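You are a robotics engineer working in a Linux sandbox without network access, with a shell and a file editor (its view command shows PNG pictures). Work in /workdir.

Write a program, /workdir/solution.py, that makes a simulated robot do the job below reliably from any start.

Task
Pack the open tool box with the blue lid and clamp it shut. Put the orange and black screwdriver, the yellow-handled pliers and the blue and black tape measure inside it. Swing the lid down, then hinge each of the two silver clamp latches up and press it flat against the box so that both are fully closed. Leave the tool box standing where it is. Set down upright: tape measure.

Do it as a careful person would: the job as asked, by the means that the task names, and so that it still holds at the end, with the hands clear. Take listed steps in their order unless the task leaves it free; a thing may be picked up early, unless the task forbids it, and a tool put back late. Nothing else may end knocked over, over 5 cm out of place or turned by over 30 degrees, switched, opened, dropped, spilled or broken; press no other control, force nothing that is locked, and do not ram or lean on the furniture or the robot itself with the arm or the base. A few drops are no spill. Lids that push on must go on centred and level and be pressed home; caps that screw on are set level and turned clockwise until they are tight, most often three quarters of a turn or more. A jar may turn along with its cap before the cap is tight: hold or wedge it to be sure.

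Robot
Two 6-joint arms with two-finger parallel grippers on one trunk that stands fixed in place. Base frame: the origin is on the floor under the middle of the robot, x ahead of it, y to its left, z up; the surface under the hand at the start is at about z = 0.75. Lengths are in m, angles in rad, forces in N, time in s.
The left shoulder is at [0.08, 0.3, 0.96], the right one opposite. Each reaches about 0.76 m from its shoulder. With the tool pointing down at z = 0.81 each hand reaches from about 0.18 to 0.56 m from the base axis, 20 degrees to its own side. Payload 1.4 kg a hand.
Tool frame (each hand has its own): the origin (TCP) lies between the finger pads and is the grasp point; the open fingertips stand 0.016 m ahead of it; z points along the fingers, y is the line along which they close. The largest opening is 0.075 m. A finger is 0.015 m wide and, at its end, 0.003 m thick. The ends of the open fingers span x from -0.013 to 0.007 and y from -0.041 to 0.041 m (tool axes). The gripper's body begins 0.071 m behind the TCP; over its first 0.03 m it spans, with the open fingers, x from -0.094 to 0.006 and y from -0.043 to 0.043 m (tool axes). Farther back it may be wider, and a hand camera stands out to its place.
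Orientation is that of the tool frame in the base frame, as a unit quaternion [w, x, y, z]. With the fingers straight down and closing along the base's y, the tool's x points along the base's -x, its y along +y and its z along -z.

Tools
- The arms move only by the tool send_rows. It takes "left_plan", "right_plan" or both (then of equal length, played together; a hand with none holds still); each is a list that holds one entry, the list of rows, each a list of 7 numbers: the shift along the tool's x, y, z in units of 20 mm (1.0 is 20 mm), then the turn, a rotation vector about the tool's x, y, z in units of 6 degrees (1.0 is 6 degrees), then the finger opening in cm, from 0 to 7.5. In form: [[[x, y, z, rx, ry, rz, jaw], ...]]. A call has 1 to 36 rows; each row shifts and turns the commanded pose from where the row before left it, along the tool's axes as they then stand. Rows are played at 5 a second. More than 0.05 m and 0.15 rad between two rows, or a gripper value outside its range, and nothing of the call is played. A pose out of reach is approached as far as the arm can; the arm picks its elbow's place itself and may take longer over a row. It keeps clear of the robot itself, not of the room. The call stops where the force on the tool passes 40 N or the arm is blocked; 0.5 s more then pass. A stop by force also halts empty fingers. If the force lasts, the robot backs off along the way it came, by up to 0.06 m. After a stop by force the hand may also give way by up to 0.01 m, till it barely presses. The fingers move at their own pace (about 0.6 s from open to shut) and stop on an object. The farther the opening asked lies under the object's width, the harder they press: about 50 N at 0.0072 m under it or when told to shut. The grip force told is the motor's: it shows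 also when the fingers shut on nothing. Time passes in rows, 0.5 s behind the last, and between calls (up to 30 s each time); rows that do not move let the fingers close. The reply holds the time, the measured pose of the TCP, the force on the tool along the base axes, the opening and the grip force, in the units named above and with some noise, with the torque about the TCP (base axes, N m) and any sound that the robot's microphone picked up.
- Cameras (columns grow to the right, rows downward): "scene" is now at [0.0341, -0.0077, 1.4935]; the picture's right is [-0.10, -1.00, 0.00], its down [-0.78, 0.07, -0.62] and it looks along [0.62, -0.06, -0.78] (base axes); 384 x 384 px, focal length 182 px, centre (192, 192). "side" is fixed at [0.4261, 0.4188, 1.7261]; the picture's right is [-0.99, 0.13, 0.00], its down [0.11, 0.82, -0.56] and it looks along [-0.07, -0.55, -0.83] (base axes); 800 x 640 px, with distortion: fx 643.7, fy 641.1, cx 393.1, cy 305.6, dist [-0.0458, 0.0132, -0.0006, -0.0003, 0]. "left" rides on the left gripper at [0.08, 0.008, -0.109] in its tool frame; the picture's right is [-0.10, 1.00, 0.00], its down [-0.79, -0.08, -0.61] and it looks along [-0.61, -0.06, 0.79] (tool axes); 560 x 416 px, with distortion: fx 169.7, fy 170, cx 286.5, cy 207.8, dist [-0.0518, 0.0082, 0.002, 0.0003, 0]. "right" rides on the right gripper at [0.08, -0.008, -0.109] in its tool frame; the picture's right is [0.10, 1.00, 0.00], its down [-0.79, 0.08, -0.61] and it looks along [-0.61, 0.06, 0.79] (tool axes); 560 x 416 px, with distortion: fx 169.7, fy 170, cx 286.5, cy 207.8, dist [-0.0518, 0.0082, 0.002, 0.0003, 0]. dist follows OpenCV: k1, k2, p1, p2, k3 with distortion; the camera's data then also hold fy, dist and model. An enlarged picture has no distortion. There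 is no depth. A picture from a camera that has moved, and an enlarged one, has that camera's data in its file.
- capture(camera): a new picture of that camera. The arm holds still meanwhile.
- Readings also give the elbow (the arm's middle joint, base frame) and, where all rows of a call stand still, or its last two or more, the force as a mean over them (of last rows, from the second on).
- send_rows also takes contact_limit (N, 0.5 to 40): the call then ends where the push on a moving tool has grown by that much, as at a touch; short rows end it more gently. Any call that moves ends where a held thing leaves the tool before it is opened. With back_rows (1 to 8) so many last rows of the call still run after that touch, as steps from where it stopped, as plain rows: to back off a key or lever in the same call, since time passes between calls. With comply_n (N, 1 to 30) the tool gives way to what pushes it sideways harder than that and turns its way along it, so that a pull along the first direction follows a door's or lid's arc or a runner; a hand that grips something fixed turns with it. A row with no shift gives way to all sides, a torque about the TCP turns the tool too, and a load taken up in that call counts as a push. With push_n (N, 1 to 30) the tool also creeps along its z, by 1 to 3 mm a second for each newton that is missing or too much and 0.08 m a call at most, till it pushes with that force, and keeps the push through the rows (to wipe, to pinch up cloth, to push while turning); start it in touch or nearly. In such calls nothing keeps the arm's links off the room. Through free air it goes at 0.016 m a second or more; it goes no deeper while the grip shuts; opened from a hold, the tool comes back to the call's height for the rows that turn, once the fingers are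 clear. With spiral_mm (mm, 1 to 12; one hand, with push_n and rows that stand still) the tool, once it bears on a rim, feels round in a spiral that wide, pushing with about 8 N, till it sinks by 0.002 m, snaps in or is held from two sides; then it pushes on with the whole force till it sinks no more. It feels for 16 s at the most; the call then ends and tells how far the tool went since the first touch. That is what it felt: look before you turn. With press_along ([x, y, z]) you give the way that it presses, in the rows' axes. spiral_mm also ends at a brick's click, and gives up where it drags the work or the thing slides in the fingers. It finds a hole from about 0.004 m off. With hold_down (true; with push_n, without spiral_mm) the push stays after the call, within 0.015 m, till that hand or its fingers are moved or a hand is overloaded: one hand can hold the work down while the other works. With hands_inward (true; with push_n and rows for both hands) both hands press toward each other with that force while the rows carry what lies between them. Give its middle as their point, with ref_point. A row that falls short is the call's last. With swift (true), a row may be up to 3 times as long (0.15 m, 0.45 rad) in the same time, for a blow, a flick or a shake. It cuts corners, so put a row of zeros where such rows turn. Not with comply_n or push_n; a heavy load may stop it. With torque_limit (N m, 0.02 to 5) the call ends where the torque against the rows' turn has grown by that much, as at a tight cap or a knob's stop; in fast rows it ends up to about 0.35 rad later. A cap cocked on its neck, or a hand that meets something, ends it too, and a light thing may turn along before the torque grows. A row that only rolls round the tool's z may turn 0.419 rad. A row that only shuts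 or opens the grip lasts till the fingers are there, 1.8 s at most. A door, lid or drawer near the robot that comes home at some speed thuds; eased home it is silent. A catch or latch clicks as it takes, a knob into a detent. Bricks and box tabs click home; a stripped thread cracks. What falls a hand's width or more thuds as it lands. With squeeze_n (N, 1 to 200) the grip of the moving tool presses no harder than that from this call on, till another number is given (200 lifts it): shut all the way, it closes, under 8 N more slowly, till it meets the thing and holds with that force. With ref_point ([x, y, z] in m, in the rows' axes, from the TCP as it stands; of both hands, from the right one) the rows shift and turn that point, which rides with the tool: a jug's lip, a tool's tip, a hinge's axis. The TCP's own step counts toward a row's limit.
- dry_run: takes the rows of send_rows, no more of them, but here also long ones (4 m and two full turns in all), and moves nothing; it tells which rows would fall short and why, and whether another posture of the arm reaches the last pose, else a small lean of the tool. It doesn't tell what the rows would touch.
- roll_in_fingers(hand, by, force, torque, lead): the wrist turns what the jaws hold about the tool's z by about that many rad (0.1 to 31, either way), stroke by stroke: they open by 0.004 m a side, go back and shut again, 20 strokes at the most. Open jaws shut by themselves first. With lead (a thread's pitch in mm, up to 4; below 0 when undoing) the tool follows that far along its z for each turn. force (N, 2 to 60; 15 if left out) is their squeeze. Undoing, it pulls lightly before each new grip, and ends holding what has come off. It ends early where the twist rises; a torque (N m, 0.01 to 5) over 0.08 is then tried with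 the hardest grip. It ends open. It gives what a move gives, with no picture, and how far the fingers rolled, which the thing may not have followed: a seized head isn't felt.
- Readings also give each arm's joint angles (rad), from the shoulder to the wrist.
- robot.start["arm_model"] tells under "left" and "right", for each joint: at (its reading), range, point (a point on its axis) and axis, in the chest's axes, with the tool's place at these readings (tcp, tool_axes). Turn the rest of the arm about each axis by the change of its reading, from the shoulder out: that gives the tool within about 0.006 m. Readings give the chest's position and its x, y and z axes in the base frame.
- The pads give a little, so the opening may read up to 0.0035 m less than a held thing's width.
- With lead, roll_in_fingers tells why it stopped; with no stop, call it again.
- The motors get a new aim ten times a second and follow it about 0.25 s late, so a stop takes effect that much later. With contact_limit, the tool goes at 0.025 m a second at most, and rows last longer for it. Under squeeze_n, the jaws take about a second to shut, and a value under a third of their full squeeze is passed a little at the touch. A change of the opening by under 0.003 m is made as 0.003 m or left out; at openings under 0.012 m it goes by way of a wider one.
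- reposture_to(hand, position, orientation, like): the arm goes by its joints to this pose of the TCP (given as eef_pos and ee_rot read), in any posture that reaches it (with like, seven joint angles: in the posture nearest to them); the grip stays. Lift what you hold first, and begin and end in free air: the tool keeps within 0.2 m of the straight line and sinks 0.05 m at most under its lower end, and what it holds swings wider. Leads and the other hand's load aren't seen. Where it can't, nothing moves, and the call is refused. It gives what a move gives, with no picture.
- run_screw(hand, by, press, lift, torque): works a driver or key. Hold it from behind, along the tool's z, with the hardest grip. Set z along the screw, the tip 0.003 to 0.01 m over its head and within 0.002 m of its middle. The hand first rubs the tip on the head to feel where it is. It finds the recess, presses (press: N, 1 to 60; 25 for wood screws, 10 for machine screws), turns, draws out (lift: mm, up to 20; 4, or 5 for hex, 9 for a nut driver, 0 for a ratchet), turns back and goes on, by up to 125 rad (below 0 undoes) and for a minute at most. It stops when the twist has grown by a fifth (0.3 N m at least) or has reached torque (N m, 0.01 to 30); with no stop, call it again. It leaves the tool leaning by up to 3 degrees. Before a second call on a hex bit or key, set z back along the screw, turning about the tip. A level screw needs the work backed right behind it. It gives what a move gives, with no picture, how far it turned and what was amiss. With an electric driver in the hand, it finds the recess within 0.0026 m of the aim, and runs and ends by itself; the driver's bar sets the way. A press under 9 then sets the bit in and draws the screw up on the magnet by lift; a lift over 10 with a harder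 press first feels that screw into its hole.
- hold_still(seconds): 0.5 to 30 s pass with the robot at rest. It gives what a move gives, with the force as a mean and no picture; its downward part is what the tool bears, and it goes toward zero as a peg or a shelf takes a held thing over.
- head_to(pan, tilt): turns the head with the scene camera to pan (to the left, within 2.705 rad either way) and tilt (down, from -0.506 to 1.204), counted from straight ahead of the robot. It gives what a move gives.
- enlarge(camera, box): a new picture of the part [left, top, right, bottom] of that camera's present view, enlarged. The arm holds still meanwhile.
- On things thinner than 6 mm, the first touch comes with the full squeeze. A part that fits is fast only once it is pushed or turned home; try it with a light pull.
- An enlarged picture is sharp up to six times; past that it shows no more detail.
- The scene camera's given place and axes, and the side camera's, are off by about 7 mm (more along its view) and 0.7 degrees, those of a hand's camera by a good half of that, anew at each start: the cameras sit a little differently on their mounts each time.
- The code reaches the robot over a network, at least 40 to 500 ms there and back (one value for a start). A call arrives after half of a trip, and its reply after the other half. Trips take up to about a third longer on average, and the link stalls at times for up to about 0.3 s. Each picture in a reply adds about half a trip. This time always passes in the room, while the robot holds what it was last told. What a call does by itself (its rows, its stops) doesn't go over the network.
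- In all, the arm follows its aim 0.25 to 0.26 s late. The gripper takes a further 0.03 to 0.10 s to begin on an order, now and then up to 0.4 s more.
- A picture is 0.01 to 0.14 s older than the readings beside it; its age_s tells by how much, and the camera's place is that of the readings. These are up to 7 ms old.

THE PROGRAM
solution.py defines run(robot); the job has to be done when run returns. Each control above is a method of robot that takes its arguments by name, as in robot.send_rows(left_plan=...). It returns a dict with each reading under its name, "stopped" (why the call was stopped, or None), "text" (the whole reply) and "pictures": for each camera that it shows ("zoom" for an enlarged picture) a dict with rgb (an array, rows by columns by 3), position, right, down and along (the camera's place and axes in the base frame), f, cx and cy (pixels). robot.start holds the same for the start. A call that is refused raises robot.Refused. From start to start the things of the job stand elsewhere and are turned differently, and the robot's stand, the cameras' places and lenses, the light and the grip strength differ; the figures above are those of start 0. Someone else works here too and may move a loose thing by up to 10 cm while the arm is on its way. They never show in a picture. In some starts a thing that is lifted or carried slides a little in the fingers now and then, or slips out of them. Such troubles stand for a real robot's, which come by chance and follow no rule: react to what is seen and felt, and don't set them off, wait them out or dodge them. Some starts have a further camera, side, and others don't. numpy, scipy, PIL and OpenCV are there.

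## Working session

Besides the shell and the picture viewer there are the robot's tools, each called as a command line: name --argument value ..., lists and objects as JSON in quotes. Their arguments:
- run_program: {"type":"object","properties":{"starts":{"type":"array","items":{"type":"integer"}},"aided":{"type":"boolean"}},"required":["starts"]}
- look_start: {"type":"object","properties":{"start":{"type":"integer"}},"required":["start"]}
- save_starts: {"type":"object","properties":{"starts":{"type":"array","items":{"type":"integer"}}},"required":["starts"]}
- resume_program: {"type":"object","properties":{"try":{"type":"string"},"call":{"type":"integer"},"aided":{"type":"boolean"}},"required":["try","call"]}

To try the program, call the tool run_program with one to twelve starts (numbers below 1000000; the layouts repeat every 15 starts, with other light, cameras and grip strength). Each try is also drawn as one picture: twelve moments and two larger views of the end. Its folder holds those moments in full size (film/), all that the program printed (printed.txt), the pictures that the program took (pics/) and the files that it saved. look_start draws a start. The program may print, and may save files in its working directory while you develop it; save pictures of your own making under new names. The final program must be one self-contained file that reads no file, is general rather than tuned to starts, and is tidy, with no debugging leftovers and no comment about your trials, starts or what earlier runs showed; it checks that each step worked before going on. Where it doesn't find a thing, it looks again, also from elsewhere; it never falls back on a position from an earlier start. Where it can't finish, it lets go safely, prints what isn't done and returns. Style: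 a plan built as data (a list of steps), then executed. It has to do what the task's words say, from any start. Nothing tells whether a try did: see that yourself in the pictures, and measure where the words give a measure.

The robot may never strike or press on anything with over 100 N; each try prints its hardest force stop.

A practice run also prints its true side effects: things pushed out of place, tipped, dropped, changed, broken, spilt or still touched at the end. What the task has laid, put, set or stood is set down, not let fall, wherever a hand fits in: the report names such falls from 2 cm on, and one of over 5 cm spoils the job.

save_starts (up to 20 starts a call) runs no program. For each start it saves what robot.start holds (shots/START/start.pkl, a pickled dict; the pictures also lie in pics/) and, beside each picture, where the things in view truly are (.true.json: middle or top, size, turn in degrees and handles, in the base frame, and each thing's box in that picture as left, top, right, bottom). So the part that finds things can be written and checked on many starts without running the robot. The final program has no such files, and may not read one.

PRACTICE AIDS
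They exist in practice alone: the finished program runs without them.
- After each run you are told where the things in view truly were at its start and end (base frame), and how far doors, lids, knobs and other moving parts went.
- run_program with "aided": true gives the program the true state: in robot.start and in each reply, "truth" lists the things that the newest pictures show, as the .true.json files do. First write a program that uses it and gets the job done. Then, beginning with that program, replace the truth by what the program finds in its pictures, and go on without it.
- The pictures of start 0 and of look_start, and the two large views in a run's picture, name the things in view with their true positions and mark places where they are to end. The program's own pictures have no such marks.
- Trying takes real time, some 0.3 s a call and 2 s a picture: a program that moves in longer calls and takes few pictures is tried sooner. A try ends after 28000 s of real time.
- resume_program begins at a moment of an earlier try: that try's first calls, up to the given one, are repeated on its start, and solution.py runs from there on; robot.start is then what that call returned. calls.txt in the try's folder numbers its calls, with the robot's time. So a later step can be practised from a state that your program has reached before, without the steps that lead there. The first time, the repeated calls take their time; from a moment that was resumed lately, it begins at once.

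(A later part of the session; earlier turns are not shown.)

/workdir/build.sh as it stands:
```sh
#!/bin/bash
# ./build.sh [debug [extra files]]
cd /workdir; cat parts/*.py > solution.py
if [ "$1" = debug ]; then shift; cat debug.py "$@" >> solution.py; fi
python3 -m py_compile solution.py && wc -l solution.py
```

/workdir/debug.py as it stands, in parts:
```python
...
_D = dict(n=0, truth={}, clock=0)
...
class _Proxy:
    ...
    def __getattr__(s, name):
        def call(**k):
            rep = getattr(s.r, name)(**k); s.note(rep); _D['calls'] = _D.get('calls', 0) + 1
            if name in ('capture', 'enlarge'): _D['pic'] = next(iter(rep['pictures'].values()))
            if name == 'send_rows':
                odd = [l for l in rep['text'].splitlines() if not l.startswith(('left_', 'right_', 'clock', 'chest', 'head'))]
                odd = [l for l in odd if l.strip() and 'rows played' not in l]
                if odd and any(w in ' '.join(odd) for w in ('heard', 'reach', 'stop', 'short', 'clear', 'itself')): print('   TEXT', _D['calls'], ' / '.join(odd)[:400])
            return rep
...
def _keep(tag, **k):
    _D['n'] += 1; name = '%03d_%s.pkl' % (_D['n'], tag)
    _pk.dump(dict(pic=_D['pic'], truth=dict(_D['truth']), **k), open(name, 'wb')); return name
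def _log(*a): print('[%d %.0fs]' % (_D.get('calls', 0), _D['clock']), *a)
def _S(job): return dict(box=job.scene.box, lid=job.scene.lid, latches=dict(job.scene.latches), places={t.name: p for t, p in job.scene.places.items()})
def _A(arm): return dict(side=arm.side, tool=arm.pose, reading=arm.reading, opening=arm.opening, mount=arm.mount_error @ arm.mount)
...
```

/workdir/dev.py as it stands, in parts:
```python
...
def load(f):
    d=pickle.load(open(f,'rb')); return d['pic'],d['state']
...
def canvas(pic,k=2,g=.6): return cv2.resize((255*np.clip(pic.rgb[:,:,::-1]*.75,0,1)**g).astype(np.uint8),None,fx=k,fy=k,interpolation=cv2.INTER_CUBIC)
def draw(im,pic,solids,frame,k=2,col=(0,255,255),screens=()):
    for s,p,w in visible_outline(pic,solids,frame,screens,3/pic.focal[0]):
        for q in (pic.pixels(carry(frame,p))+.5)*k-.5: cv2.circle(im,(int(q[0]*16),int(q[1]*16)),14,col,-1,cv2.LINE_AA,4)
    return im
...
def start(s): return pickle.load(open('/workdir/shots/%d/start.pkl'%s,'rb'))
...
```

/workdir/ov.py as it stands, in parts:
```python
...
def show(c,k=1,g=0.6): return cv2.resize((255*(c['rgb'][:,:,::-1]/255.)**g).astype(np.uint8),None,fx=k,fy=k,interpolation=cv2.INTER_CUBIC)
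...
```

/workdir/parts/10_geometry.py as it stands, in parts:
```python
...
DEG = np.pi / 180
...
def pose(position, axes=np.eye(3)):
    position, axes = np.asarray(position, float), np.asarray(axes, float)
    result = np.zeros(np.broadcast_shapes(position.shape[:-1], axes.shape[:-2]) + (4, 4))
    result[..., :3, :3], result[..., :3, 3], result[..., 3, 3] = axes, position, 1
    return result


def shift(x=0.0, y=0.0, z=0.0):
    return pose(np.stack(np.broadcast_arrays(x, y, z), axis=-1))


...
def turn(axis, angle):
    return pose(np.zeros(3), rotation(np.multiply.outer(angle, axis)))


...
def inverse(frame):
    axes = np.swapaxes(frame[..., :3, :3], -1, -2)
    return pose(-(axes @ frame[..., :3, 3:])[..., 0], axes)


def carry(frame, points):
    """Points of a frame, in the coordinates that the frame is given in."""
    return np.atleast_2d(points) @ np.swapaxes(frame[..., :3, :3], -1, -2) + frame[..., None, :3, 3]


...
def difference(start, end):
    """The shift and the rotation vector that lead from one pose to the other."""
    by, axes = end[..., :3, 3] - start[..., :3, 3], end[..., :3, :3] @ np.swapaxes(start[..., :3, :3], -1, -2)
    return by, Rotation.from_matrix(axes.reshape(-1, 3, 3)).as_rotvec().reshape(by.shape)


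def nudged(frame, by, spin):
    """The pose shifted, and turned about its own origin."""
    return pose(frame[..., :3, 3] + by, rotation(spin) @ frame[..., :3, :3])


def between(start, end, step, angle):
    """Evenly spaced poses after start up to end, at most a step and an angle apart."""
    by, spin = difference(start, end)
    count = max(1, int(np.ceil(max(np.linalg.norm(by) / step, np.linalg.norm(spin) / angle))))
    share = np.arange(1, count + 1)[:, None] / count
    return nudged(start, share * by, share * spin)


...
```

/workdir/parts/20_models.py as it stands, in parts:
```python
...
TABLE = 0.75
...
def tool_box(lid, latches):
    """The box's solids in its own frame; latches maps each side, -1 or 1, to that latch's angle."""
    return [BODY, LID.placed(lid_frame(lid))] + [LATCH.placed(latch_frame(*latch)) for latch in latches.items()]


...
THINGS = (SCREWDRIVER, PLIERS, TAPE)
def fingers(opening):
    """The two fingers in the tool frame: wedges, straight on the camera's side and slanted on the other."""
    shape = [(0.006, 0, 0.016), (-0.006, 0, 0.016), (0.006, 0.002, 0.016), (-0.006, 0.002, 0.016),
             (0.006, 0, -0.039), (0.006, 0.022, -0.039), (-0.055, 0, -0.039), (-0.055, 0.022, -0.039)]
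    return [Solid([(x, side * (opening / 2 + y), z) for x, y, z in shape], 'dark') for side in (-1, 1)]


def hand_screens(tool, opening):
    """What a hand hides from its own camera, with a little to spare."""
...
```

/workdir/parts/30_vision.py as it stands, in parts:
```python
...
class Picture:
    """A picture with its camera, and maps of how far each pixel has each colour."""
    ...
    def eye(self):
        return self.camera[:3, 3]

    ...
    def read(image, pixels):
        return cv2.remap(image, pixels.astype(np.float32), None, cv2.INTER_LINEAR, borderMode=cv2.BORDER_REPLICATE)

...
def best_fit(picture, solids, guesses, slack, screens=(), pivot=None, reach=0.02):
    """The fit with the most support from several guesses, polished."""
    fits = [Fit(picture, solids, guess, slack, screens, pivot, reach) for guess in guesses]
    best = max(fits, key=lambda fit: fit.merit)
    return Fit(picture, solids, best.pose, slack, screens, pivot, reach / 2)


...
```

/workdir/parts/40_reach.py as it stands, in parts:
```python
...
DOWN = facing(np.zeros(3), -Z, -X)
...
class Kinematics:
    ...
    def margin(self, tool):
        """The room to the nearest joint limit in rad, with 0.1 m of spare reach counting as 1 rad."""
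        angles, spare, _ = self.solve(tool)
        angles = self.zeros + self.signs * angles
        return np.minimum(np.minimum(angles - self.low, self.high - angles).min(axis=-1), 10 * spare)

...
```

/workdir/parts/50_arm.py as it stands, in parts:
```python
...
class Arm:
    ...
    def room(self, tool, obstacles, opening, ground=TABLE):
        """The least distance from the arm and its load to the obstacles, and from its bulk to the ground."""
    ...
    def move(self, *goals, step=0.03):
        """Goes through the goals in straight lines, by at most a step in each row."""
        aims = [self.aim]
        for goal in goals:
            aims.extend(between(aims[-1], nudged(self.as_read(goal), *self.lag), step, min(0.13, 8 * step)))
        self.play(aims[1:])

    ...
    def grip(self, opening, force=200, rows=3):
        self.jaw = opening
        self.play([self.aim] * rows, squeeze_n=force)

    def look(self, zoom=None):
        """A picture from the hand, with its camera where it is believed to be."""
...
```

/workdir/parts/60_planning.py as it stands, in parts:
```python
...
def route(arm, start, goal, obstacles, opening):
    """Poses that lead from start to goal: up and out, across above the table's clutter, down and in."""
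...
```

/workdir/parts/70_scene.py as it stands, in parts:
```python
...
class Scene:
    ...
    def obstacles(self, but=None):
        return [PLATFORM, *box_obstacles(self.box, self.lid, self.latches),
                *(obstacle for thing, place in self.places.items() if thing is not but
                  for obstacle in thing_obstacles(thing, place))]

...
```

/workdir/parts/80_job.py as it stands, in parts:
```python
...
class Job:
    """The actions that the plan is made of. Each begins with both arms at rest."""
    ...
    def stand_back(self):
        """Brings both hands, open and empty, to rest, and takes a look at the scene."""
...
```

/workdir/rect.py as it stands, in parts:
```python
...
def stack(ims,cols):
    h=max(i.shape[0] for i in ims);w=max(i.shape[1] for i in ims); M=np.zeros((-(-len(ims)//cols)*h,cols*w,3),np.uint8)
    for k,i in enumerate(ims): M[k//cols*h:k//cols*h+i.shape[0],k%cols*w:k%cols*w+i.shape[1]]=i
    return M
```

```bash
cd /workdir
head -n 112 runs/016_start1/printed.txt | cut -c1-190; ls runs/016_start1
```

```text
[0 0s] ===== find the tool box
[1 0s] 001_mount.pkl left sup 0.58 [3.7 3.4 6.6]
[2 0s] 002_mount.pkl right sup 0.50 [ 1.6 -0.7  6.7]
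[4 4s]   grip 0.075 200 -> 0.0751
[6 8s]   grip 0.075 200 -> 0.0751
[9 9s] 003_scene.pkl box [ 0.587 -0.094] -45.5 lid 105 
      TRUE box [ 0.587 -0.092] -45 | 105.0 | 90.0 | 90.0 | cros [-230 -200   15] y-90 t0 | plie [-238  200    8] y-90 t1 | tape [-231    0   33] y-90 t1
[10 9s] 004_scene.pkl box [ 0.587 -0.094] -45.5 lid 105 
      TRUE box [ 0.587 -0.092] -45 | 105.0 | 90.0 | 90.0 | cros [-230 -200   15] y-90 t0 | plie [-238  200    8] y-90 t1 | tape [-231    0   33] y-90 t1
[10 9s]   find screwdriver True sup 0.85 n 81 [-231 -151    0] y-91
[10 9s]   find pliers True sup 0.87 n 84 [-231  192    0] y-90
[10 9s]   find tape measure True sup 0.50 n 103 [-230   -1    0] y-90
[10 9s] ===== put the screwdriver in the box
[10 9s] PLAN screwdriver right rating 1.41 z [-0.66 -0.16 -0.74] y [ 0.18 -0.98  0.05] rest [97 39  4] y176
[12 17s] 005_sight.pkl right ok sup 0.64 n 123 change mm [-0.1 -4.9  1.3] deg [-2.4 -0.4  0.9] err [ 1. -5.  2.] [-2.4 -0.5  0.6]
[14 19s]   settle mm [-0.9  1.9 -3.5] deg [ 0.7  0.4 -0.4] lag [-2.  1. -2.]
[15 21s]   settle mm [0.7 1.7 0.3] deg [0.6 0.  0.2] lag [-2.  1. -2.]
[16 21s] 006_sight.pkl right ok sup 0.61 n 77 change mm [-0.5 -3.3 -0.4] deg [-0.4 -0.1  0. ] err [ 1. -7.  2.] [-2.8 -0.6  0.5]
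While trying to put the screwdriver in the box: the screwdriver is not where it was.
[18 29s]   grip 0.075 200 -> 0.0751
[19 29s] 007_scene.pkl box [ 0.587 -0.094] -45.4 lid 105 
      TRUE box [ 0.587 -0.092] -45 | 105.0 | 90.0 | 90.0 | cros [-185 -285   15] y-93 t22 | plie [-238  200    8] y-90 t1 | tape [-231    0   33] y-90 t1
[19 29s]   find screwdriver True sup 0.96 n 83 [-183 -237    0] y-93
[19 29s]   find pliers True sup 0.87 n 84 [-231  192    0] y-90
[19 29s]   find tape measure True sup 0.50 n 103 [-230   -1    0] y-90
[19 29s] PLAN screwdriver right rating 1.34 z [ 0.03  0.15 -0.99] y [ 0.35 -0.93 -0.13] rest [-5 44  4] y-7
[21 36s] 008_sight.pkl right ok sup 0.77 n 53 change mm [ 0.1  6.2 -1.7] deg [ 1.4 -0.1  0.9] err [ 2. -1.  0.] [-1.3 -0.8  1.2]
[23 38s]   settle mm [ 0.4 -2.2 -2.3] deg [-0.7  0.1 -0.4] lag [ 1. -3. -0.]
[25 40s]   settle mm [ 1.1 -0.3 -0.4] deg [-0.  -0.1 -0.3] lag [-3. -2. -3.]
[26 40s] 009_sight.pkl right ok sup 0.87 n 39 change mm [ 1.6 -0.4  7.5] deg [-1.8  1.9  0.2] err [5. 0. 8.] [-3.   1.1  1.4]
[29 44s]   settle mm [ 0.4  1.  -2.9] deg [ 0.2 -0.1  0.2] lag [ 1. -0. -3.]
[33 47s]   lowered mm [2.3 3.  7.1] deg [ 0.4 -0.3  0.3] aim-read [ -5.  -8. -14.]
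[34 49s]   grip 0 200 -> 0.0316
[37 56s] 010_sight.pkl right FAILED sup 1.00 n 24 change mm [-0.4 -1.2 -0.2] deg [-0.1 -0.1  0. ] err [5. 0. 8.] [-3.   1.1  1.4]
[39 58s]   settle mm [2.  1.1 0.6] deg [ 0.2 -0.1 -0. ] lag [ 4. -1.  1.]
[39 58s]   settle mm [2.  1.1 0.6] deg [ 0.2 -0.1 -0. ] lag [ 4. -1.  1.]
[40 58s] 011_sight.pkl right ok sup 0.97 n 37 change mm [ 9.8 14.  -7.8] deg [-4.2  5.1  4.6] err [15. 16.  1.] [-7.   6.1  6.1]
[44 63s]   settle mm [-0.6 -0.3 -0.7] deg [-0.2  0.6 -0.1] lag [4. 1. 1.]
[48 66s]   lowered mm [5.2 3.5 8. ] deg [ 0.7 -1.2  0.4] aim-read [ -4.  -4. -11.]
[49 68s]   grip 0.049 200 -> 0.0486
[52 79s]   grip 0.075 200 -> 0.0745
[53 79s] 012_scene.pkl box [ 0.586 -0.095] -45.7 lid 105 
      TRUE box [ 0.585 -0.093] -45 | 105.0 | 90.0 | 90.0 | cros [53 26 19] y-20 t0 | plie [-238  199    8] y-90 t1 | tape [-230    0   33] y-90 t1
[53 79s]   find screwdriver True sup 0.56 n 70 [ 7 44  0] y-22
[53 79s]   find pliers True sup 0.88 n 84 [-232  192    0] y-89
[53 79s]   find tape measure True sup 0.50 n 103 [-230   -1    0] y-90
[53 79s] ===== put the pliers in the box
[53 79s] PLAN pliers left rating 0.66 z [-0.04  0.07 -1.  ] y [-0.01 -1.   -0.07] rest [-210 -224    0] y134
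[55 88s] 013_sight.pkl left ok sup 0.76 n 50 change mm [ 0.4 -3.5 -4.1] deg [-0.8  0.7  2.4] err [-0. -1. -4.] [-0.8  0.7  2.6]
[57 90s]   settle mm [-2.   1.2 -3.6] deg [ 0.3  0.6 -0.6] lag [-2.  1. -4.]
[59 93s]   settle mm [1.5 0.  2.2] deg [ 0.1 -0.3 -0.1] lag [-0. -0. -3.]
[60 93s] 014_sight.pkl left ok sup 0.76 n 51 change mm [-3.3  4.8  4. ] deg [ 1.4  3.8 -2.8] err [-4.  5. -0.] [ 0.7  4.4 -0.2]
[64 97s]   settle mm [-0.4 -1.   0.4] deg [ 0. -0.  0.] lag [-1.  1. -3.]
[69 102s]   lowered mm [-2.2 -0.   2.1] deg [0.1 0.7 0. ] aim-read [  1.   2. -15.]
[70 104s]   grip 0 200 -> 0.0469
[73 112s] 015_sight.pkl left ok sup 0.48 n 66 change mm [13.1 13.  -2.5] deg [ 1.9 -2.7 -0.5] err [ 8. 16. -2.] [ 2.5  1.7 -0.6]
[75 115s]   settle mm [-3.6 -5.3 -1.1] deg [-0.1  0.6  0.4] lag [-0. -4.  3.]
[77 116s]   settle mm [-1.   1.9 -3.9] deg [ 0.8  0.3 -0. ] lag [ 6. -3. 13.]
[78 116s] 016_sight.pkl left ok sup 0.53 n 62 change mm [-1.7  1.1 -1.5] deg [ 0.6 -0.5 -0.4] err [ 4. 16. -4.] [ 3.1  1.3 -1. ]
[80 119s]   settle mm [1.  0.6 0.7] deg [-0.2  0.   0.2] lag [ 5. -4. 13.]
[87 124s]   lowered mm [-0.3  0.9  2.3] deg [0.1 0.  0.1] aim-read [  2.  -3. -11.]
[88 126s]   grip 0.061 200 -> 0.0609
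[91 137s]   grip 0.075 200 -> 0.0751
[92 137s] 017_scene.pkl box [ 0.586 -0.095] -45.8 lid 105 
      TRUE box [ 0.586 -0.093] -45 | 105.0 | 90.0 | 90.0 | cros [53 25 19] y-20 t0 | plie [-191 -223    8] y135 t1 | tape [-231   -1   33] y-90 t1
[92 137s]   find pliers True sup 0.98 n 104 [-198 -228    0] y133
[92 137s]   find tape measure True sup 0.50 n 103 [-231   -2    0] y-89
[92 137s] PLAN pliers right rating 0.81 z [-0.23 -0.08 -0.97] y [-0.16  0.99 -0.05] rest [  5 -31   4] y173
[94 147s] 018_sight.pkl right ok sup 0.53 n 66 change mm [-4.3 -9.9 17. ] deg [ 2.6  0.1 -1.6] err [11.  6. 17.] [-4.3  6.1  4.4]
[96 149s]   settle mm [ 1.   3.4 -6.5] deg [-1.   0.1  0.7] lag [ 1.  1. -3.]
[97 150s]   settle mm [ 1.3  0.4 -0.4] deg [-0.3 -0.4 -0.1] lag [ 0. -2.  2.]
[98 150s] 019_sight.pkl right ok sup 0.57 n 63 change mm [-2.1 -2.3  0.5] deg [0.9 1.3 1.8] err [ 9.  4. 18.] [-3.3  7.3  6.2]
[102 154s]   settle mm [1.3 2.5 2.8] deg [ 0.3 -0.3 -0.3] lag [-1. -7.  2.]
[106 158s]   lowered mm [ 1.5  3.1 21. ] deg [ 0.4 -0.5 -0.1] aim-read [ -6. -15. -23.]
[107 160s]   grip 0 200 -> 0.0473
[110 167s] 020_sight.pkl right ok sup 0.69 n 71 change mm [ 9.3 -7.5 -1.7] deg [-5.7 -1.  -4. ] err [19. -3. 16.] [-8.6  6.8  1.8]
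[112 169s]   settle mm [-0.7 -1.3  9. ] deg [ 1.  -0.7  1.5] lag [ 4. -5. 14.]
[114 171s]   settle mm [-0.9 -0.6 -1.8] deg [-0.   0.1  1. ] lag [ 6. -7.  5.]
[115 171s] 021_sight.pkl right ok sup 0.80 n 40 change mm [7.8 6.1 0.7] deg [-0.1  0.1 -0.4] err [27.  4. 16.] [-8.6  7.   1.4]
[119 176s]   settle mm [-2.  -0.4  2.9] deg [-0.1  0.6 -0.4] lag [ -4. -16.   5.]
[123 179s]   lowered mm [-2.  -0.2 21.1] deg [-0.5 -0.1 -0.6] aim-read [  1. -15. -20.]
[124 181s]   grip 0.061 200 -> 0.0605
[127 191s]   grip 0.075 200 -> 0.0748
[128 191s] 022_scene.pkl box [ 0.575 -0.105] -44.7 lid 105 
      TRUE box [ 0.576 -0.103] -44 | 105.0 | 90.0 | 90.0 | cros [53 25 19] y-20 t0 | plie [ -1 -32  12] y165 t1 | tape [-230   19   33] y-91 t1
[128 191s]   find pliers True sup 0.93 n 59 [ -2 -35   0] y165
[128 191s]   find tape measure True sup 0.50 n 103 [-230   18    0] y-91
[128 191s] ===== put the tape measure in the box
[128 191s] PLAN tape measure right rating 1.03 z [-0.12  0.34 -0.93] y [-0.   -0.94 -0.34] rest [-125  -30    4] y-89
[130 199s] 023_sight.pkl right ok sup 0.56 n 89 change mm [-5.9  4.4 -2.5] deg [-0.7 -1.3 -2.1] err [21.  9. 14.] [-9.2  5.8 -0.9]
[132 202s]   settle mm [ 0.9 -2.1 -3.4] deg [-0.3  0.8  0.8] lag [ 2. -1.  6.]
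[134 205s]   settle mm [-0.4  1.   0.4] deg [0.4 0.3 0.6] lag [ 1. -0. -3.]
[135 205s] 024_sight.pkl right ok sup 0.66 n 74 change mm [-9.7  1.1 -1.4] deg [-0.1 -0.1 -0.4] err [11. 11. 13.] [-9.4  5.8 -1.2]
   TEXT 136 right hand out of reach, approached as far as the arm can: row 3 (row 3: the arm can't take that pose from this posture; short by 0.017 m and 0.105 rad) / right joints allow a tu
[139 209s]   settle mm [-2.4 -0.4 -4.6] deg [-0.   0.9  0. ] lag [19. -8.  4.]
[144 214s]   settle mm [1.3 2.2 0.5] deg [-0.1 -0.4 -0.2] lag [ 23. -13. -15.]
[145 217s]   grip 0 200 -> 0.0320
[148 223s] 025_sight.pkl right FAILED sup 0.44 n 121 change mm [-0.8 -0.3 -0.1] deg [-0.   0.   0.1] err [11. 11. 13.] [-9.4  5.8 -1.2]
[150 226s]   settle mm [ 0.5 -0.5 -0.4] deg [-0. -0. -0.] lag [ 9.  5. 14.]
[152 228s]   settle mm [-0.9 -1.7 -0.9] deg [0.1 0.5 0.2] lag [7. 3. 3.]
[153 228s] 026_sight.pkl right ok sup 0.46 n 128 change mm [-12.7  -5.3  12.9] deg [0.3 1.4 2.7] err [-1.  6. 26.] [-9.1  7.1  1.5]
[157 232s]   settle mm [ 0.4 -1.  -4.9] deg [ 0.   0.1 -0.2] lag [ 6. -1.  3.]
[161 235s]   lowered mm [-0.  -0.3 13.7] deg [ 0.1 -0.1 -0.3] aim-read [  6.   1. -15.]
[162 237s]   grip 0.051000000000000004 200 -> 0.0507
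[165 246s]   grip 0.075 200 -> 0.0748
[166 246s] 027_scene.pkl box [ 0.579 -0.108] -45.0 lid 105 
      TRUE box [ 0.579 -0.107] -45 | 105.0 | 90.0 | 90.0 | cros [52 26 19] y-19 t0 | plie [ -2 -32  12] y166 t1 | tape [-121  -39   37] y-89 t1
[166 246s]   find tape measure False sup 0.37 n 92 [-121  -35    0] y97
While trying to put the tape measure in the box: the tape measure is nowhere to be seen.
[167 246s] 028_scene.pkl box [ 0.579 -0.108] -45.0 lid 105 
      TRUE box [ 0.579 -0.107] -45 | 105.0 | 90.0 | 90.0 | cros [52 26 19] y-19 t0 | plie [ -2 -32  12] y166 t1 | tape [-121  -39   37] y-89 t1
[167 246s]   find tape measure False sup 0.37 n 67 [-125  -40    0] y177
001_mount.pkl
002_mount.pkl
003_scene.pkl
004_scene.pkl
005_sight.pkl
006_sight.pkl
007_scene.pkl
008_sight.pkl
009_sight.pkl
010_sight.pkl
011_sight.pkl
012_scene.pkl
013_sight.pkl
014_sight.pkl
015_sight.pkl
016_sight.pkl
017_scene.pkl
018_sight.pkl
019_sight.pkl
020_sight.pkl
021_sight.pkl
022_scene.pkl
023_sight.pkl
024_sight.pkl
025_sight.pkl
026_sight.pkl
027_scene.pkl
028_scene.pkl
029_scene.pkl
030_scene.pkl
031_scene.pkl
032_scene.pkl
calls.txt
film
film.png
pics
printed.txt
solution.py
```

```bash
cd /workdir; python3 - <<'EOF'
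s=open('debug.py').read()
s=s.replace("def _log(*a): print('[%d %.0fs]' % (_D.get('calls', 0), _D['clock']), *a)","_LOG = open('log.txt', 'w')\ndef _log(*a): print('[%d %.0fs]' % (_D.get('calls', 0), _D['clock']), *a, file=_LOG, flush=True)\n_print = print\ndef print(*a, **k):\n    _print(*a, **k)\n    if 'file' not in k: _print('>>', *a, file=_LOG, flush=True)")
s=s.replace("print('   TEXT', _D['calls'], ' / '.join(odd)[:400])","_log('TEXT', ' / '.join(odd)[:200])")
open('debug.py','w').write(s)
EOF
cat > show.py <<'EOF'
# python3 show.py out cols k file.pkl...   overlays of believed models
from dev import *
TN={t.name:t for t in THINGS}
def loadp(f):
    d=pickle.load(open(f,'rb')); p=Picture(d['pic'],d.get('camera')); return d,p
def overlay(f,k):
    d,p=loadp(f); im=canvas(p,k,.5)
    if 'box' in d:
        sc=hand_screens(d['tool'],d['opening']) if 'tool' in d else []
        draw(im,p,tool_box(d['lid'],d['latches']),d['box'],k,screens=sc)
        for n,pl in d['places'].items(): draw(im,p,TN[n].solids,pl,k,(0,255,0),sc)
    if 'tool' in d:
        p.camera=d['tool']@d['mount']; draw(im,p,fingers(d['opening']),d['tool'],k,(255,0,255))
    cv2.putText(im,f.split('/')[-1][:-4],(5,16),0,.6,(0,0,255),2); return im
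if __name__=='__main__':
    cv2.imwrite(sys.argv[1],stack([overlay(f,float(sys.argv[3])) for f in sys.argv[4:]],int(sys.argv[2])))
EOF
R=runs/016_start1; python3 show.py v/a.png 3 1.1 $R/{005,009,011,014,015,018,019,021,024}_sight.pkl
```

```text
(no output)
```

View /workdir/v/a.png

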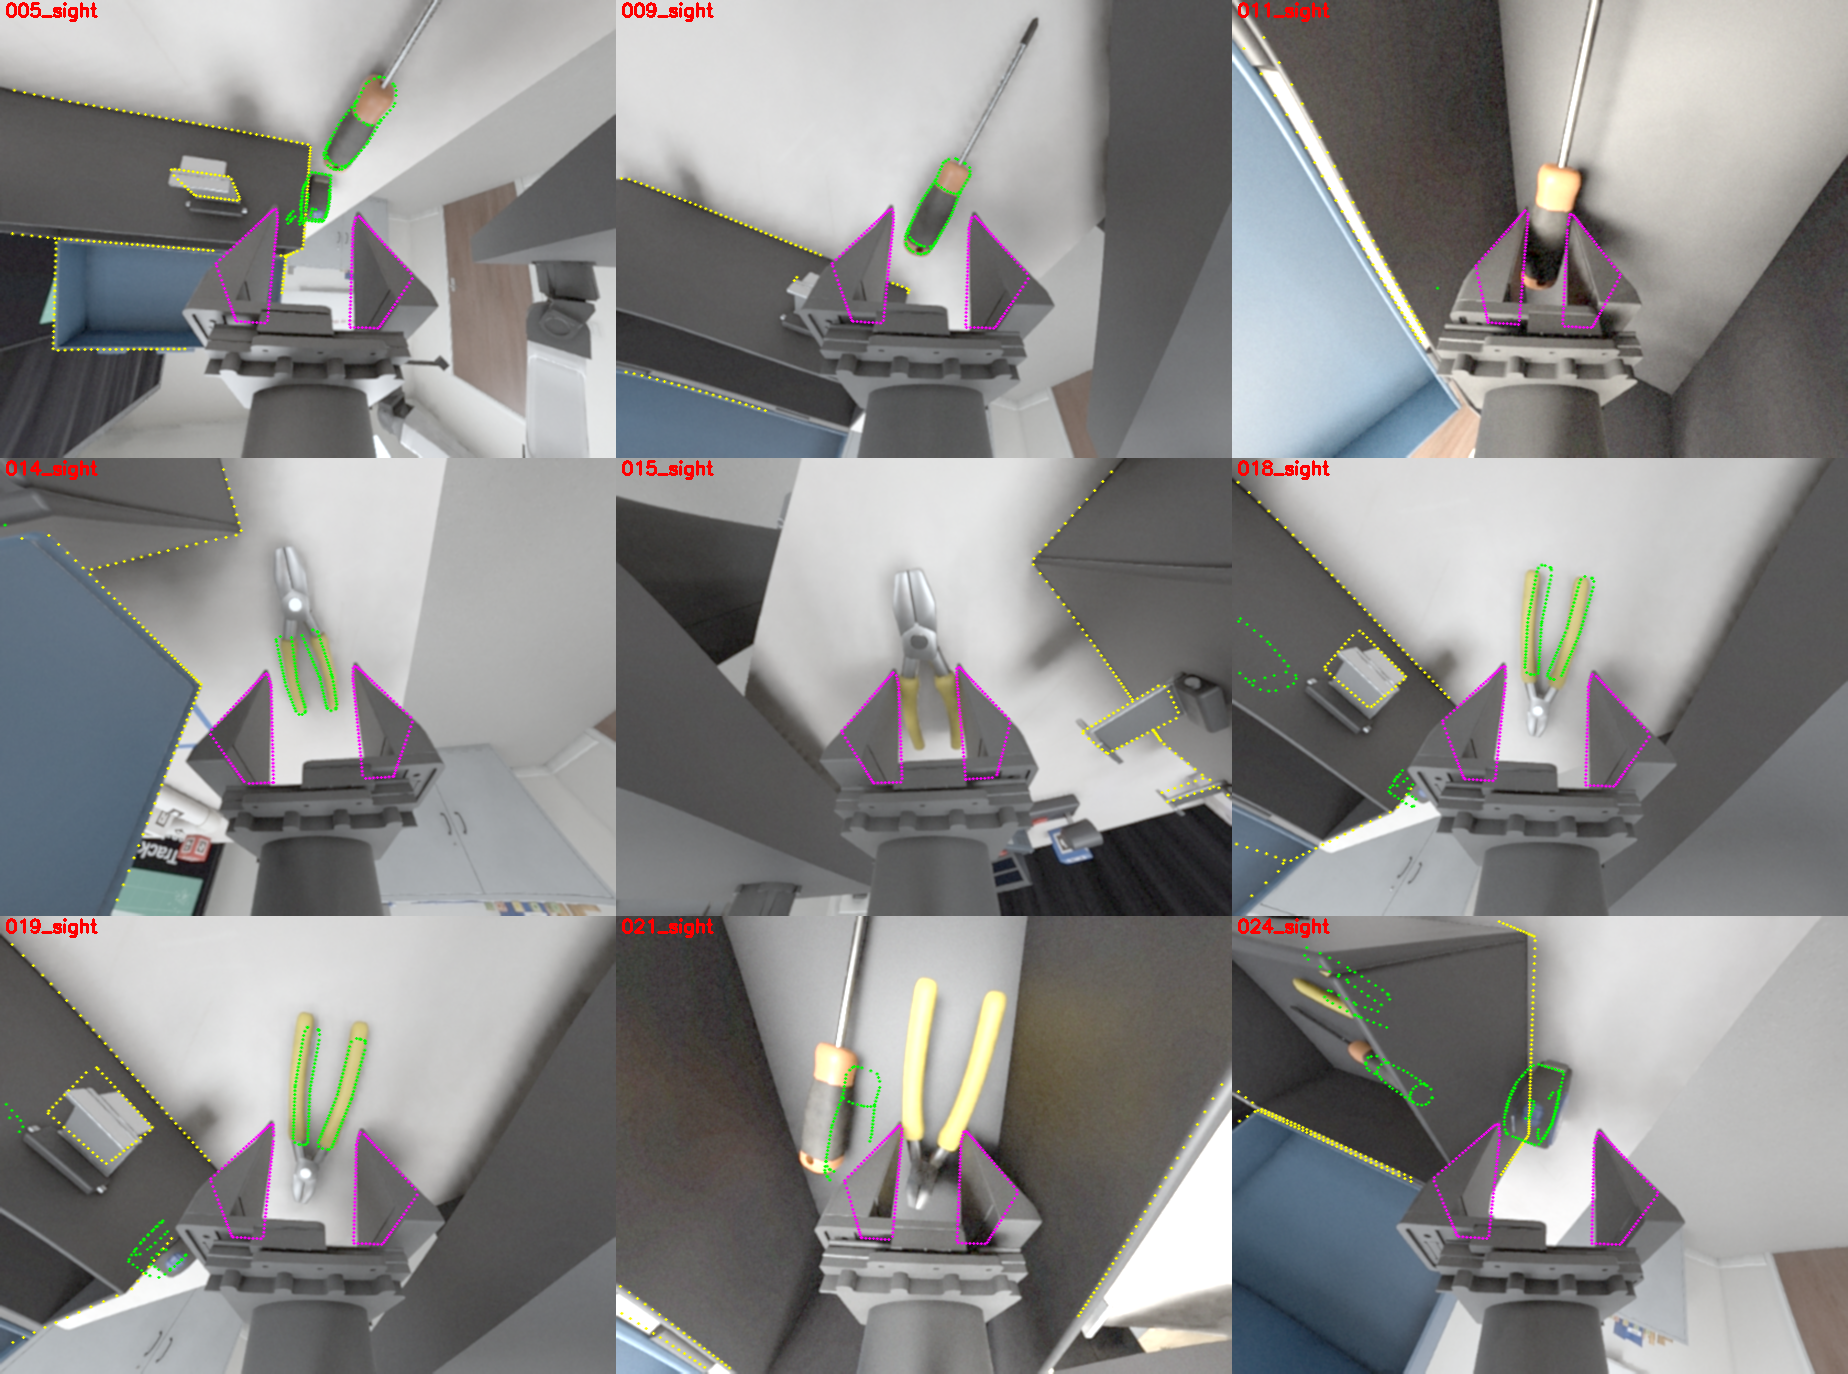

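```bash
cd /workdir; cat > src/calib.py <<'EOF'
def run(robot):
    r=_Proxy(robot); job=Job(r); job.stand_back(); sc=job.scene
    rnd=np.random.default_rng(int(1e4*abs(robot.start['head pan, tilt'][1])))
    last={}
    old=r.r.send_rows
    def sr(**k):
        rep=old(**k); last['prev']=last.get('rep'); last['rep']=rep; return rep
    r.r.send_rows=sr
    for arm in job.arms:
        for k in range(2):
            arm.grip([.075,.04][k]); arm.look(zoom=[205,150,365,270]); _keep('fing',**_A(arm))
        arm.grip(.075)
        obs=sc.obstacles(); n=0
        while n<26:
            N=4000
            P=sc.box@shift(rnd.uniform(-.33,.2,N),rnd.uniform(-.3,.15,N),rnd.uniform(.19,.33,N))
            T=pose(P[:,:3,3])@turn(Y,rnd.uniform(-.9,.3,N))@turn(X,rnd.uniform(-.7,.7,N))@turn(Z,rnd.uniform(-2.5,2.5,N))@DOWN
            C=inverse(T@arm.mount); pts=carry(C,carry(sc.box,[(x,y,z) for x in(-.2,.2) for y,z in((-.1,0),(-.1,.12),(.1,.12),(.16,.3))]))
            vis=((np.abs(pts[...,0])<1.5*pts[...,2])&(pts[...,1]<.5*pts[...,2])&(pts[...,1]>-1.15*pts[...,2])).sum(1)
            ok=(vis>=6)&(arm.margin(T)>.25); T=T[ok]; T=T[arm.room(T,obs,.075)>.06]
            T=T[np.abs(T[:,1,3]-job.arms[1-job.arms.index(arm)].pose[1,3])>.22]
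            for g in T:
                path=between(arm.pose,g,.02,.1)
                if arm.margin(path).min()>.15 and arm.room(path,obs,.075).min()>.05: break
            else: continue
            arm.move(g,step=.045); n+=1
            for rep_i in range(2 if n%4==0 else 1):
                if rep_i: arm.move(nudged(g,rnd.normal(size=3)*.01,rnd.normal(size=3)*.08),g,step=.02)
                pic=arm.look()
                _keep('cal',camera=pic.camera,q=last['rep'][arm.side+'_joint angles'],q0=last['prev'][arm.side+'_joint angles'],aim=arm.aim,model=robot.start['arm_model'][arm.side],again=rep_i,**_A(arm),**_S(job))
        arm.move(*route(arm,arm.pose,arm.rest,obs,.075))
EOF
./build.sh debug src/calib.py
```

```text
1309 solution.py
```

run_program --starts '[1,0,7]' --aided true

```text
start 1: the program ran to its end; ended at 190 s after 148 calls; force stops 0; side effects: none; picture: runs/017_start1/film.png
truly, at the start (base frame, m): cross screwdriver middle [0.283, -0.071, 0.765], turned -135.0 degrees; tool box top [0.587, -0.092, 0.754], turned -45.0 degrees; pliers middle [0.56, 0.217, 0.758], turned -135.0 degrees; tape measure middle [0.424, 0.071, 0.783], turned -135.0 degrees; tool box lid middle [0.706, 0.028, 0.965], turned to 105.0 degrees (shut 0.0, open 105.0); left tool box latch middle [0.412, -0.108, 0.832], turned to 90.0 degrees (shut 0.0, open 90.0); right tool box latch middle [0.571, -0.267, 0.832], turned to 90.0 degrees (shut 0.0, open 90.0); test lamp switch middle [0.464, -0.479, 0.779], turned to 7.0 degrees (shut -7.0, open 7.0); violet test lamp middle [0.495, -0.475, 0.792], turned 97.0 degrees; tool box middle [0.584, -0.095, 0.811], turned -45.0 degrees; tracker power switch middle [0.386, -0.598, 0.8], turned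 to -7.0 degrees (shut -7.0, open 7.0); violet test lamp cord middle [0.216, -0.544, 0.756]; log key middle [0.35, -0.633, 0.798], slid to -0.0 (shut 0.0, open 0.005); calibration key middle [0.315, -0.668, 0.798], slid to -0.0 (shut 0.0, open 0.005); record key middle [0.279, -0.704, 0.798], slid to -0.0 (shut 0.0, open 0.005)
truly, at the end (base frame, m): cross screwdriver middle [0.283, -0.071, 0.765], turned -135.0 degrees; tool box top [0.587, -0.092, 0.754], turned -45.0 degrees; pliers middle [0.56, 0.217, 0.758], turned -135.0 degrees; tape measure middle [0.424, 0.071, 0.783], turned -135.0 degrees; tool box lid middle [0.706, 0.028, 0.965], turned to 105.0 degrees (shut 0.0, open 105.0); left tool box latch middle [0.412, -0.108, 0.832], turned to 90.0 degrees (shut 0.0, open 90.0); right tool box latch middle [0.571, -0.267, 0.832], turned to 90.0 degrees (shut 0.0, open 90.0); test lamp switch middle [0.464, -0.479, 0.779], turned to 7.0 degrees (shut -7.0, open 7.0); violet test lamp middle [0.495, -0.475, 0.792], turned 97.0 degrees; tracker power switch middle [0.386, -0.598, 0.8], turned to -7.0 degrees (shut -7.0, open 7.0); log key middle [0.35, -0.633, 0.798], slid to -0.0 (shut 0.0, open 0.005); violet test lamp cord middle [0.216, -0.544, 0.756]; calibration key middle [0.315, -0.668, 0.798], slid to -0.0 (shut 0.0, open 0.005); record key middle [0.279, -0.704, 0.798], slid to -0.0 (shut 0.0, open 0.005); tool box middle [0.584, -0.095, 0.811], turned -45.0 degrees
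truly, parts that move: tool box lid turns from 0 (shut) to 105 (open) degrees: 105 at the start, 105 to 105 on the way, 105 at the end; left tool box latch turns from 0 (shut) to 90 (open) degrees: 90 at the start, 90 to 90 on the way, 90 at the end; right tool box latch turns from 0 (shut) to 90 (open) degrees: 90 at the start, 90 to 90 on the way, 90 at the end; test lamp switch turns from -7 (shut) to 7 (open) degrees: 7 at the start, 7 to 7 on the way, 7 at the end; tracker power switch turns from -7 (shut) to 7 (open) degrees: -7 at the start, -7 to -7 on the way, -7 at the end; log key slides from 0 (shut) to 5 (open) mm: -0 at the start, -0 to -0 on the way, -0 at the end; calibration key slides from 0 (shut) to 5 (open) mm: -0 at the start, -0 to -0 on the way, -0 at the end; record key slides from 0 (shut) to 5 (open) mm: -0 at the start, -0 to -0 on the way, -0 at the end

start 0: the program ran to its end; ended at 204 s after 148 calls; force stops 0; side effects: none; picture: runs/017_start0/film.png
truly, at the start (base frame, m): cross screwdriver middle [0.247, -0.177, 0.765], turned -135.0 degrees; tool box top [0.552, -0.198, 0.754], turned -45.0 degrees; pliers middle [0.524, 0.111, 0.758], turned -135.0 degrees; tape measure middle [0.389, -0.035, 0.783], turned -135.0 degrees; tool box lid middle [0.671, -0.078, 0.965], turned to 105.0 degrees (shut 0.0, open 105.0); left tool box latch middle [0.377, -0.214, 0.832], turned to 90.0 degrees (shut 0.0, open 90.0); right tool box latch middle [0.535, -0.373, 0.832], turned to 90.0 degrees (shut 0.0, open 90.0); tool box middle [0.548, -0.201, 0.811], turned -45.0 degrees; test lamp switch middle [0.428, -0.585, 0.779], turned to 7.0 degrees (shut -7.0, open 7.0); violet test lamp middle [0.46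, -0.582, 0.792], turned 97.0 degrees; violet test lamp cord middle [0.18, -0.65, 0.756]
truly, at the end (base frame, m): cross screwdriver middle [0.247, -0.177, 0.765], turned -135.0 degrees; tool box top [0.552, -0.198, 0.754], turned -45.0 degrees; pliers middle [0.524, 0.111, 0.758], turned -135.0 degrees; tape measure middle [0.389, -0.035, 0.783], turned -135.0 degrees; tool box lid middle [0.671, -0.078, 0.965], turned to 105.0 degrees (shut 0.0, open 105.0); left tool box latch middle [0.377, -0.214, 0.832], turned to 90.0 degrees (shut 0.0, open 90.0); right tool box latch middle [0.535, -0.373, 0.832], turned to 90.0 degrees (shut 0.0, open 90.0); test lamp switch middle [0.428, -0.585, 0.779], turned to 7.0 degrees (shut -7.0, open 7.0); violet test lamp middle [0.46, -0.582, 0.792], turned 97.0 degrees; tool box middle [0.548, -0.201, 0.811], turned -45.0 degrees; tracker power switch middle [0.35, -0.704, 0.8], turned to -7.0 degrees (shut -7.0, open 7.0); violet test lamp cord middle [0.18, -0.65, 0.756]; log key middle [0.315, -0.739, 0.798], slid to -0.0 (shut 0.0, open 0.005)
truly, parts that move: tool box lid turns from 0 (shut) to 105 (open) degrees: 105 at the start, 105 to 105 on the way, 105 at the end; left tool box latch turns from 0 (shut) to 90 (open) degrees: 90 at the start, 90 to 90 on the way, 90 at the end; right tool box latch turns from 0 (shut) to 90 (open) degrees: 90 at the start, 90 to 90 on the way, 90 at the end; test lamp switch turns from -7 (shut) to 7 (open) degrees: 7 at the start, 7 to 7 on the way, 7 at the end; tracker power switch turns from -7 (shut) to 7 (open) degrees: -7 at the start, -7 to -7 on the way, -7 at the end; log key slides from 0 (shut) to 5 (open) mm: -0 at the start, -0 to -0 on the way, -0 at the end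; calibration key slides from 0 (shut) to 5 (open) mm: -0 at the start, -0 to -0 on the way, -0 at the end

start 7: the program ran to its end; ended at 218 s after 148 calls; force stops 0; side effects: none; picture: runs/017_start7/film.png
truly, at the start (base frame, m): cross screwdriver middle [0.283, -0.071, 0.765], turned -135.0 degrees; tool box top [0.587, -0.092, 0.754], turned -45.0 degrees; pliers middle [0.56, 0.217, 0.758], turned -135.0 degrees; tape measure middle [0.424, 0.071, 0.783], turned -135.0 degrees; tool box lid middle [0.706, 0.028, 0.965], turned to 105.0 degrees (shut 0.0, open 105.0); left tool box latch middle [0.412, -0.108, 0.832], turned to 90.0 degrees (shut 0.0, open 90.0); right tool box latch middle [0.571, -0.267, 0.832], turned to 90.0 degrees (shut 0.0, open 90.0); test lamp switch middle [0.464, -0.479, 0.779], turned to 7.0 degrees (shut -7.0, open 7.0); violet test lamp middle [0.495, -0.475, 0.792], turned 97.0 degrees; tool box middle [0.584, -0.095, 0.811], turned -45.0 degrees; tracker power switch middle [0.386, -0.598, 0.8], turned to -7.0 degrees (shut -7.0, open 7.0); violet test lamp cord middle [0.216, -0.544, 0.756]; record key middle [0.279, -0.704, 0.798], slid to -0.0 (shut 0.0, open 0.005)
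truly, at the end (base frame, m): cross screwdriver middle [0.283, -0.071, 0.765], turned -135.0 degrees; tool box top [0.587, -0.092, 0.754], turned -45.0 degrees; pliers middle [0.56, 0.217, 0.758], turned -135.0 degrees; tape measure middle [0.424, 0.071, 0.783], turned -135.0 degrees; tool box lid middle [0.706, 0.028, 0.965], turned to 105.0 degrees (shut 0.0, open 105.0); left tool box latch middle [0.412, -0.108, 0.832], turned to 90.0 degrees (shut 0.0, open 90.0); right tool box latch middle [0.571, -0.267, 0.832], turned to 90.0 degrees (shut 0.0, open 90.0); test lamp switch middle [0.464, -0.479, 0.779], turned to 7.0 degrees (shut -7.0, open 7.0); violet test lamp middle [0.495, -0.475, 0.792], turned 97.0 degrees; tracker power switch middle [0.386, -0.598, 0.8], turned to -7.0 degrees (shut -7.0, open 7.0); log key middle [0.35, -0.633, 0.798], slid to -0.0 (shut 0.0, open 0.005); violet test lamp cord middle [0.216, -0.544, 0.756]; calibration key middle [0.315, -0.668, 0.798], slid to -0.0 (shut 0.0, open 0.005); record key middle [0.279, -0.704, 0.798], slid to -0.0 (shut 0.0, open 0.005); tool box middle [0.584, -0.095, 0.811], turned -45.0 degrees
truly, parts that move: tool box lid turns from 0 (shut) to 105 (open) degrees: 105 at the start, 105 to 105 on the way, 105 at the end; left tool box latch turns from 0 (shut) to 90 (open) degrees: 90 at the start, 90 to 90 on the way, 90 at the end; right tool box latch turns from 0 (shut) to 90 (open) degrees: 90 at the start, 90 to 90 on the way, 90 at the end; test lamp switch turns from -7 (shut) to 7 (open) degrees: 7 at the start, 7 to 7 on the way, 7 at the end; tracker power switch turns from -7 (shut) to 7 (open) degrees: -7 at the start, -7 to -7 on the way, -7 at the end; record key slides from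 0 (shut) to 5 (open) mm: -0 at the start, -0 to -0 on the way, -0 at the end; log key slides from 0 (shut) to 5 (open) mm: -0 at the start, -0 to -0 on the way, -0 at the end; calibration key slides from 0 (shut) to 5 (open) mm: -0 at the start, -0 to -0 on the way, -0 at the end
```

```bash
cd /workdir; cat > cal.py <<'EOF'
from show import *
def tbox(d):
    lid=d['truth'][('tool box lid','centre')]; ax=np.array(lid['axis']); yaw=np.arctan2(-ax[1],-ax[0])
    return pose([*lid['pivot'][:2],TABLE])@turn(Z,yaw)@shift(y=-.102)
def refit(f):
    d,p=loadp(f); B=tbox(d); sc=hand_screens(d['tool'],d['opening']); about=pose(p.eye)
    g=nudged(about,np.zeros(3),4*DEG*np.vstack([np.zeros(3),np.eye(3),-np.eye(3)]))@inverse(about)@B
    fit=best_fit(p,tool_box(d['lid'],d['latches']),g,[.02]*3+[.1]*3,sc,d['tool'],reach=.03)
    return B@inverse(fit.pose),fit
if __name__=='__main__':
    for run in sys.argv[1:]:
        out={}
        for f in sorted(glob.glob(run+'/*_cal.pkl')):
            c,fit=refit(f); out[f]=(c,fit.support,fit.count)
        pickle.dump(out,open(run+'/fits.p','wb'))
EOF
export OMP_NUM_THREADS=1 OPENBLAS_NUM_THREADS=1; python3 cal.py runs/017_start1 runs/017_start7 & python3 cal.py runs/017_start0; wait
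cat > t2.py <<'EOF'
from cal import *
F=pickle.load(open('runs/017_start1/fits.p','rb')); ims=[]
for i,(f,(c,s,n)) in enumerate(F.items()):
    d,p=loadp(f); T=d['tool']; by,sp=difference(T,c@T)
    if i<14 or 32<=i<46: print(f[-11:-8],d['side'][0],d['again'],'%.2f'%s,n,(by*1e3).round(),(sp/DEG).round(1),'tool axes',(sp@T[:3,:3]/DEG).round(1),np.round(d['q'],1)[[0,1,3,4,5,6]])
    if i in(0,2,7,33,38,44):
        sc=hand_screens(c@T,d['opening']); p.camera=c@p.camera; ims.append(draw(canvas(p,1.15,.45),p,tool_box(d['lid'],d['latches']),tbox(d),1.15,screens=sc))
cv2.imwrite('v/a.png',stack(ims,3))
EOF
python3 t2.py
```

```text
005 l 0 0.77 134 [  1.   8. -17.] [-0.   4.7 -0.4] tool axes [-2.4  3.7 -1.7] [ 0.1 -0.1  2.2  0.3  1.2  0.7]
006 l 0 0.69 110 [ 20.  14. -12.] [ 3.4  2.4 -0. ] tool axes [-0.2  4.  -1. ] [1.2 0.  1.7 0.7 1.5 0.2]
007 l 0 0.81 140 [  5.  19. -17.] [ 4.8  1.  -0.4] tool axes [-3.6  1.3  3.2] [1.3 0.5 1.3 0.9 2.2 1.2]
008 l 0 0.72 113 [  2.  11. -24.] [ 2.3  3.5 -0.7] tool axes [-4.1  1.1 -0.1] [ 0.7 -0.1  2.5 -0.2  1.6  1.5]
009 l 1 0.69 117 [  5.  13. -24.] [ 2.2  3.5 -0.4] tool axes [-4.1  0.9 -0.3] [ 0.7 -0.1  2.5 -0.2  1.5  1.5]
010 l 0 0.64 106 [ -3.   7. -16.] [ 1.2  2.9 -1.1] tool axes [0.1 2.9 1.6] [ 0.3 -0.   2.   0.3  1.7  0.2]
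011 l 0 0.72 123 [-2.  7. -9.] [2.1 3.2 0.8] tool axes [ 3.1  1.8 -1.6] [ 0.5  0.   1.8  0.9  1.3 -1.2]
012 l 0 0.79 108 [  1.  12. -17.] [ 1.4  4.2 -1. ] tool axes [-0.4  4.4  0.9] [0.4 0.1 1.9 0.3 1.7 0.3]
013 l 0 0.67 70 [ 0. 11. -7.] [ 2.5  3.5 -0.1] tool axes [-1.1  3.7 -2. ] [0.5 0.1 1.8 0.9 1.  0.1]
014 l 1 0.68 74 [-0. 11. -9.] [ 2.4  3.3 -0.1] tool axes [-0.9  3.4 -1.9] [0.5 0.1 1.8 0.9 1.  0.1]
015 l 0 0.60 136 [  2.  17. -14.] [ 3.7  2.5 -0.6] tool axes [-1.5  4.2  0.5] [0.8 0.2 1.5 0.8 1.5 0.3]
016 l 0 0.67 95 [ 5. 13. -7.] [3.6 3.  0.5] tool axes [1.1 4.5 0.9] [ 0.8  0.4  1.5  1.1  1.9 -0.3]
017 l 0 0.76 138 [ 5. 18. -9.] [ 4.3  1.8 -0.2] tool axes [-2.1  3.1  2.8] [1.1 0.6 0.9 1.3 2.1 0.5]
018 l 0 0.80 126 [ -1.   3. -18.] [-0.4  4.4 -0.4] tool axes [-1.8  3.8 -1.1] [ 0.1 -0.   1.8  0.6  1.3  0.6]
039 r 0 0.77 109 [-2. -5. -7.] [-1.4 -1.2  1.4] tool axes [ 0.7  0.2 -2.2] [ 0.5 -0.1  2.2  0.5  1.2  0.2]
040 r 0 0.77 113 [-5. -3. -9.] [-1.8 -1.3  2.1] tool axes [ 0.6 -0.7 -3. ] [ 0.4 -0.1  2.   0.8  1.4  0.9]
041 r 0 0.73 154 [-1. -5. -2.] [-2.5 -0.4  0.7] tool axes [ 0.9  0.6 -2.4] [ 0.7 -0.1  2.1  0.4  2.1 -0.3]
042 r 0 0.70 150 [-2. -3. -5.] [-2.2 -0.6  1.3] tool axes [ 0.4 -1.3 -2.2] [ 0.8 -0.1  1.9  0.8  1.9  1.6]
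043 r 1 0.70 153 [-1. -2. -5.] [-2.2 -0.6  1.2] tool axes [ 0.4 -1.2 -2.2] [ 0.8 -0.1  1.9  0.8  1.9  1.6]
044 r 0 0.59 179 [-2.  3. -3.] [-2.7  0.4  1.3] tool axes [ 1.6 -0.3 -2.5] [0.5 0.4 1.3 0.8 1.7 1.1]
045 r 0 0.74 120 [ 0. -2. -1.] [-1.6  0.8  0.6] tool axes [-0.6  0.9 -1.5] [ 0.2  0.3  1.3  0.7  1.7 -1.1]
046 r 0 0.81 122 [-6. -4. -5.] [-1.1 -0.3  2. ] tool axes [ 0.7  0.2 -2.2] [ 0.1 -0.2  1.9  1.2  1.3  0.5]
047 r 0 0.72 163 [-3. -6. -1.] [-2.3 -0.1  1. ] tool axes [ 0.7 -1.  -2.2] [ 0.8 -0.1  1.8  1.1  2.4  0.9]
048 r 1 0.71 161 [-3. -6. -1.] [-2.3  0.1  0.9] tool axes [ 0.8 -0.9 -2.2] [ 0.8 -0.1  1.8  1.1  2.4  0.9]
049 r 0 0.78 148 [-3. -3. -5.] [-0.6 -0.7  1.8] tool axes [ 0.2  0.5 -2. ] [0.1 0.4 1.2 1.1 1.  0.2]
050 r 0 0.65 173 [-2.  1. -7.] [-2.7 -0.4  1.2] tool axes [ 0.5 -1.4 -2.5] [ 0.5 -0.1  1.9  0.7  1.7  1.7]
051 r 0 0.86 178 [-0. -5. -1.] [-2.3  0.5  1.2] tool axes [ 1.   0.1 -2.5] [0.6 0.3 1.4 0.9 2.1 0.5]
052 r 0 0.74 152 [-1. -6. -3.] [-1.   0.2  1.5] tool axes [ 0.2  0.3 -1.8] [ 0.2  0.3  1.6  0.8  1.6 -0.1]
```

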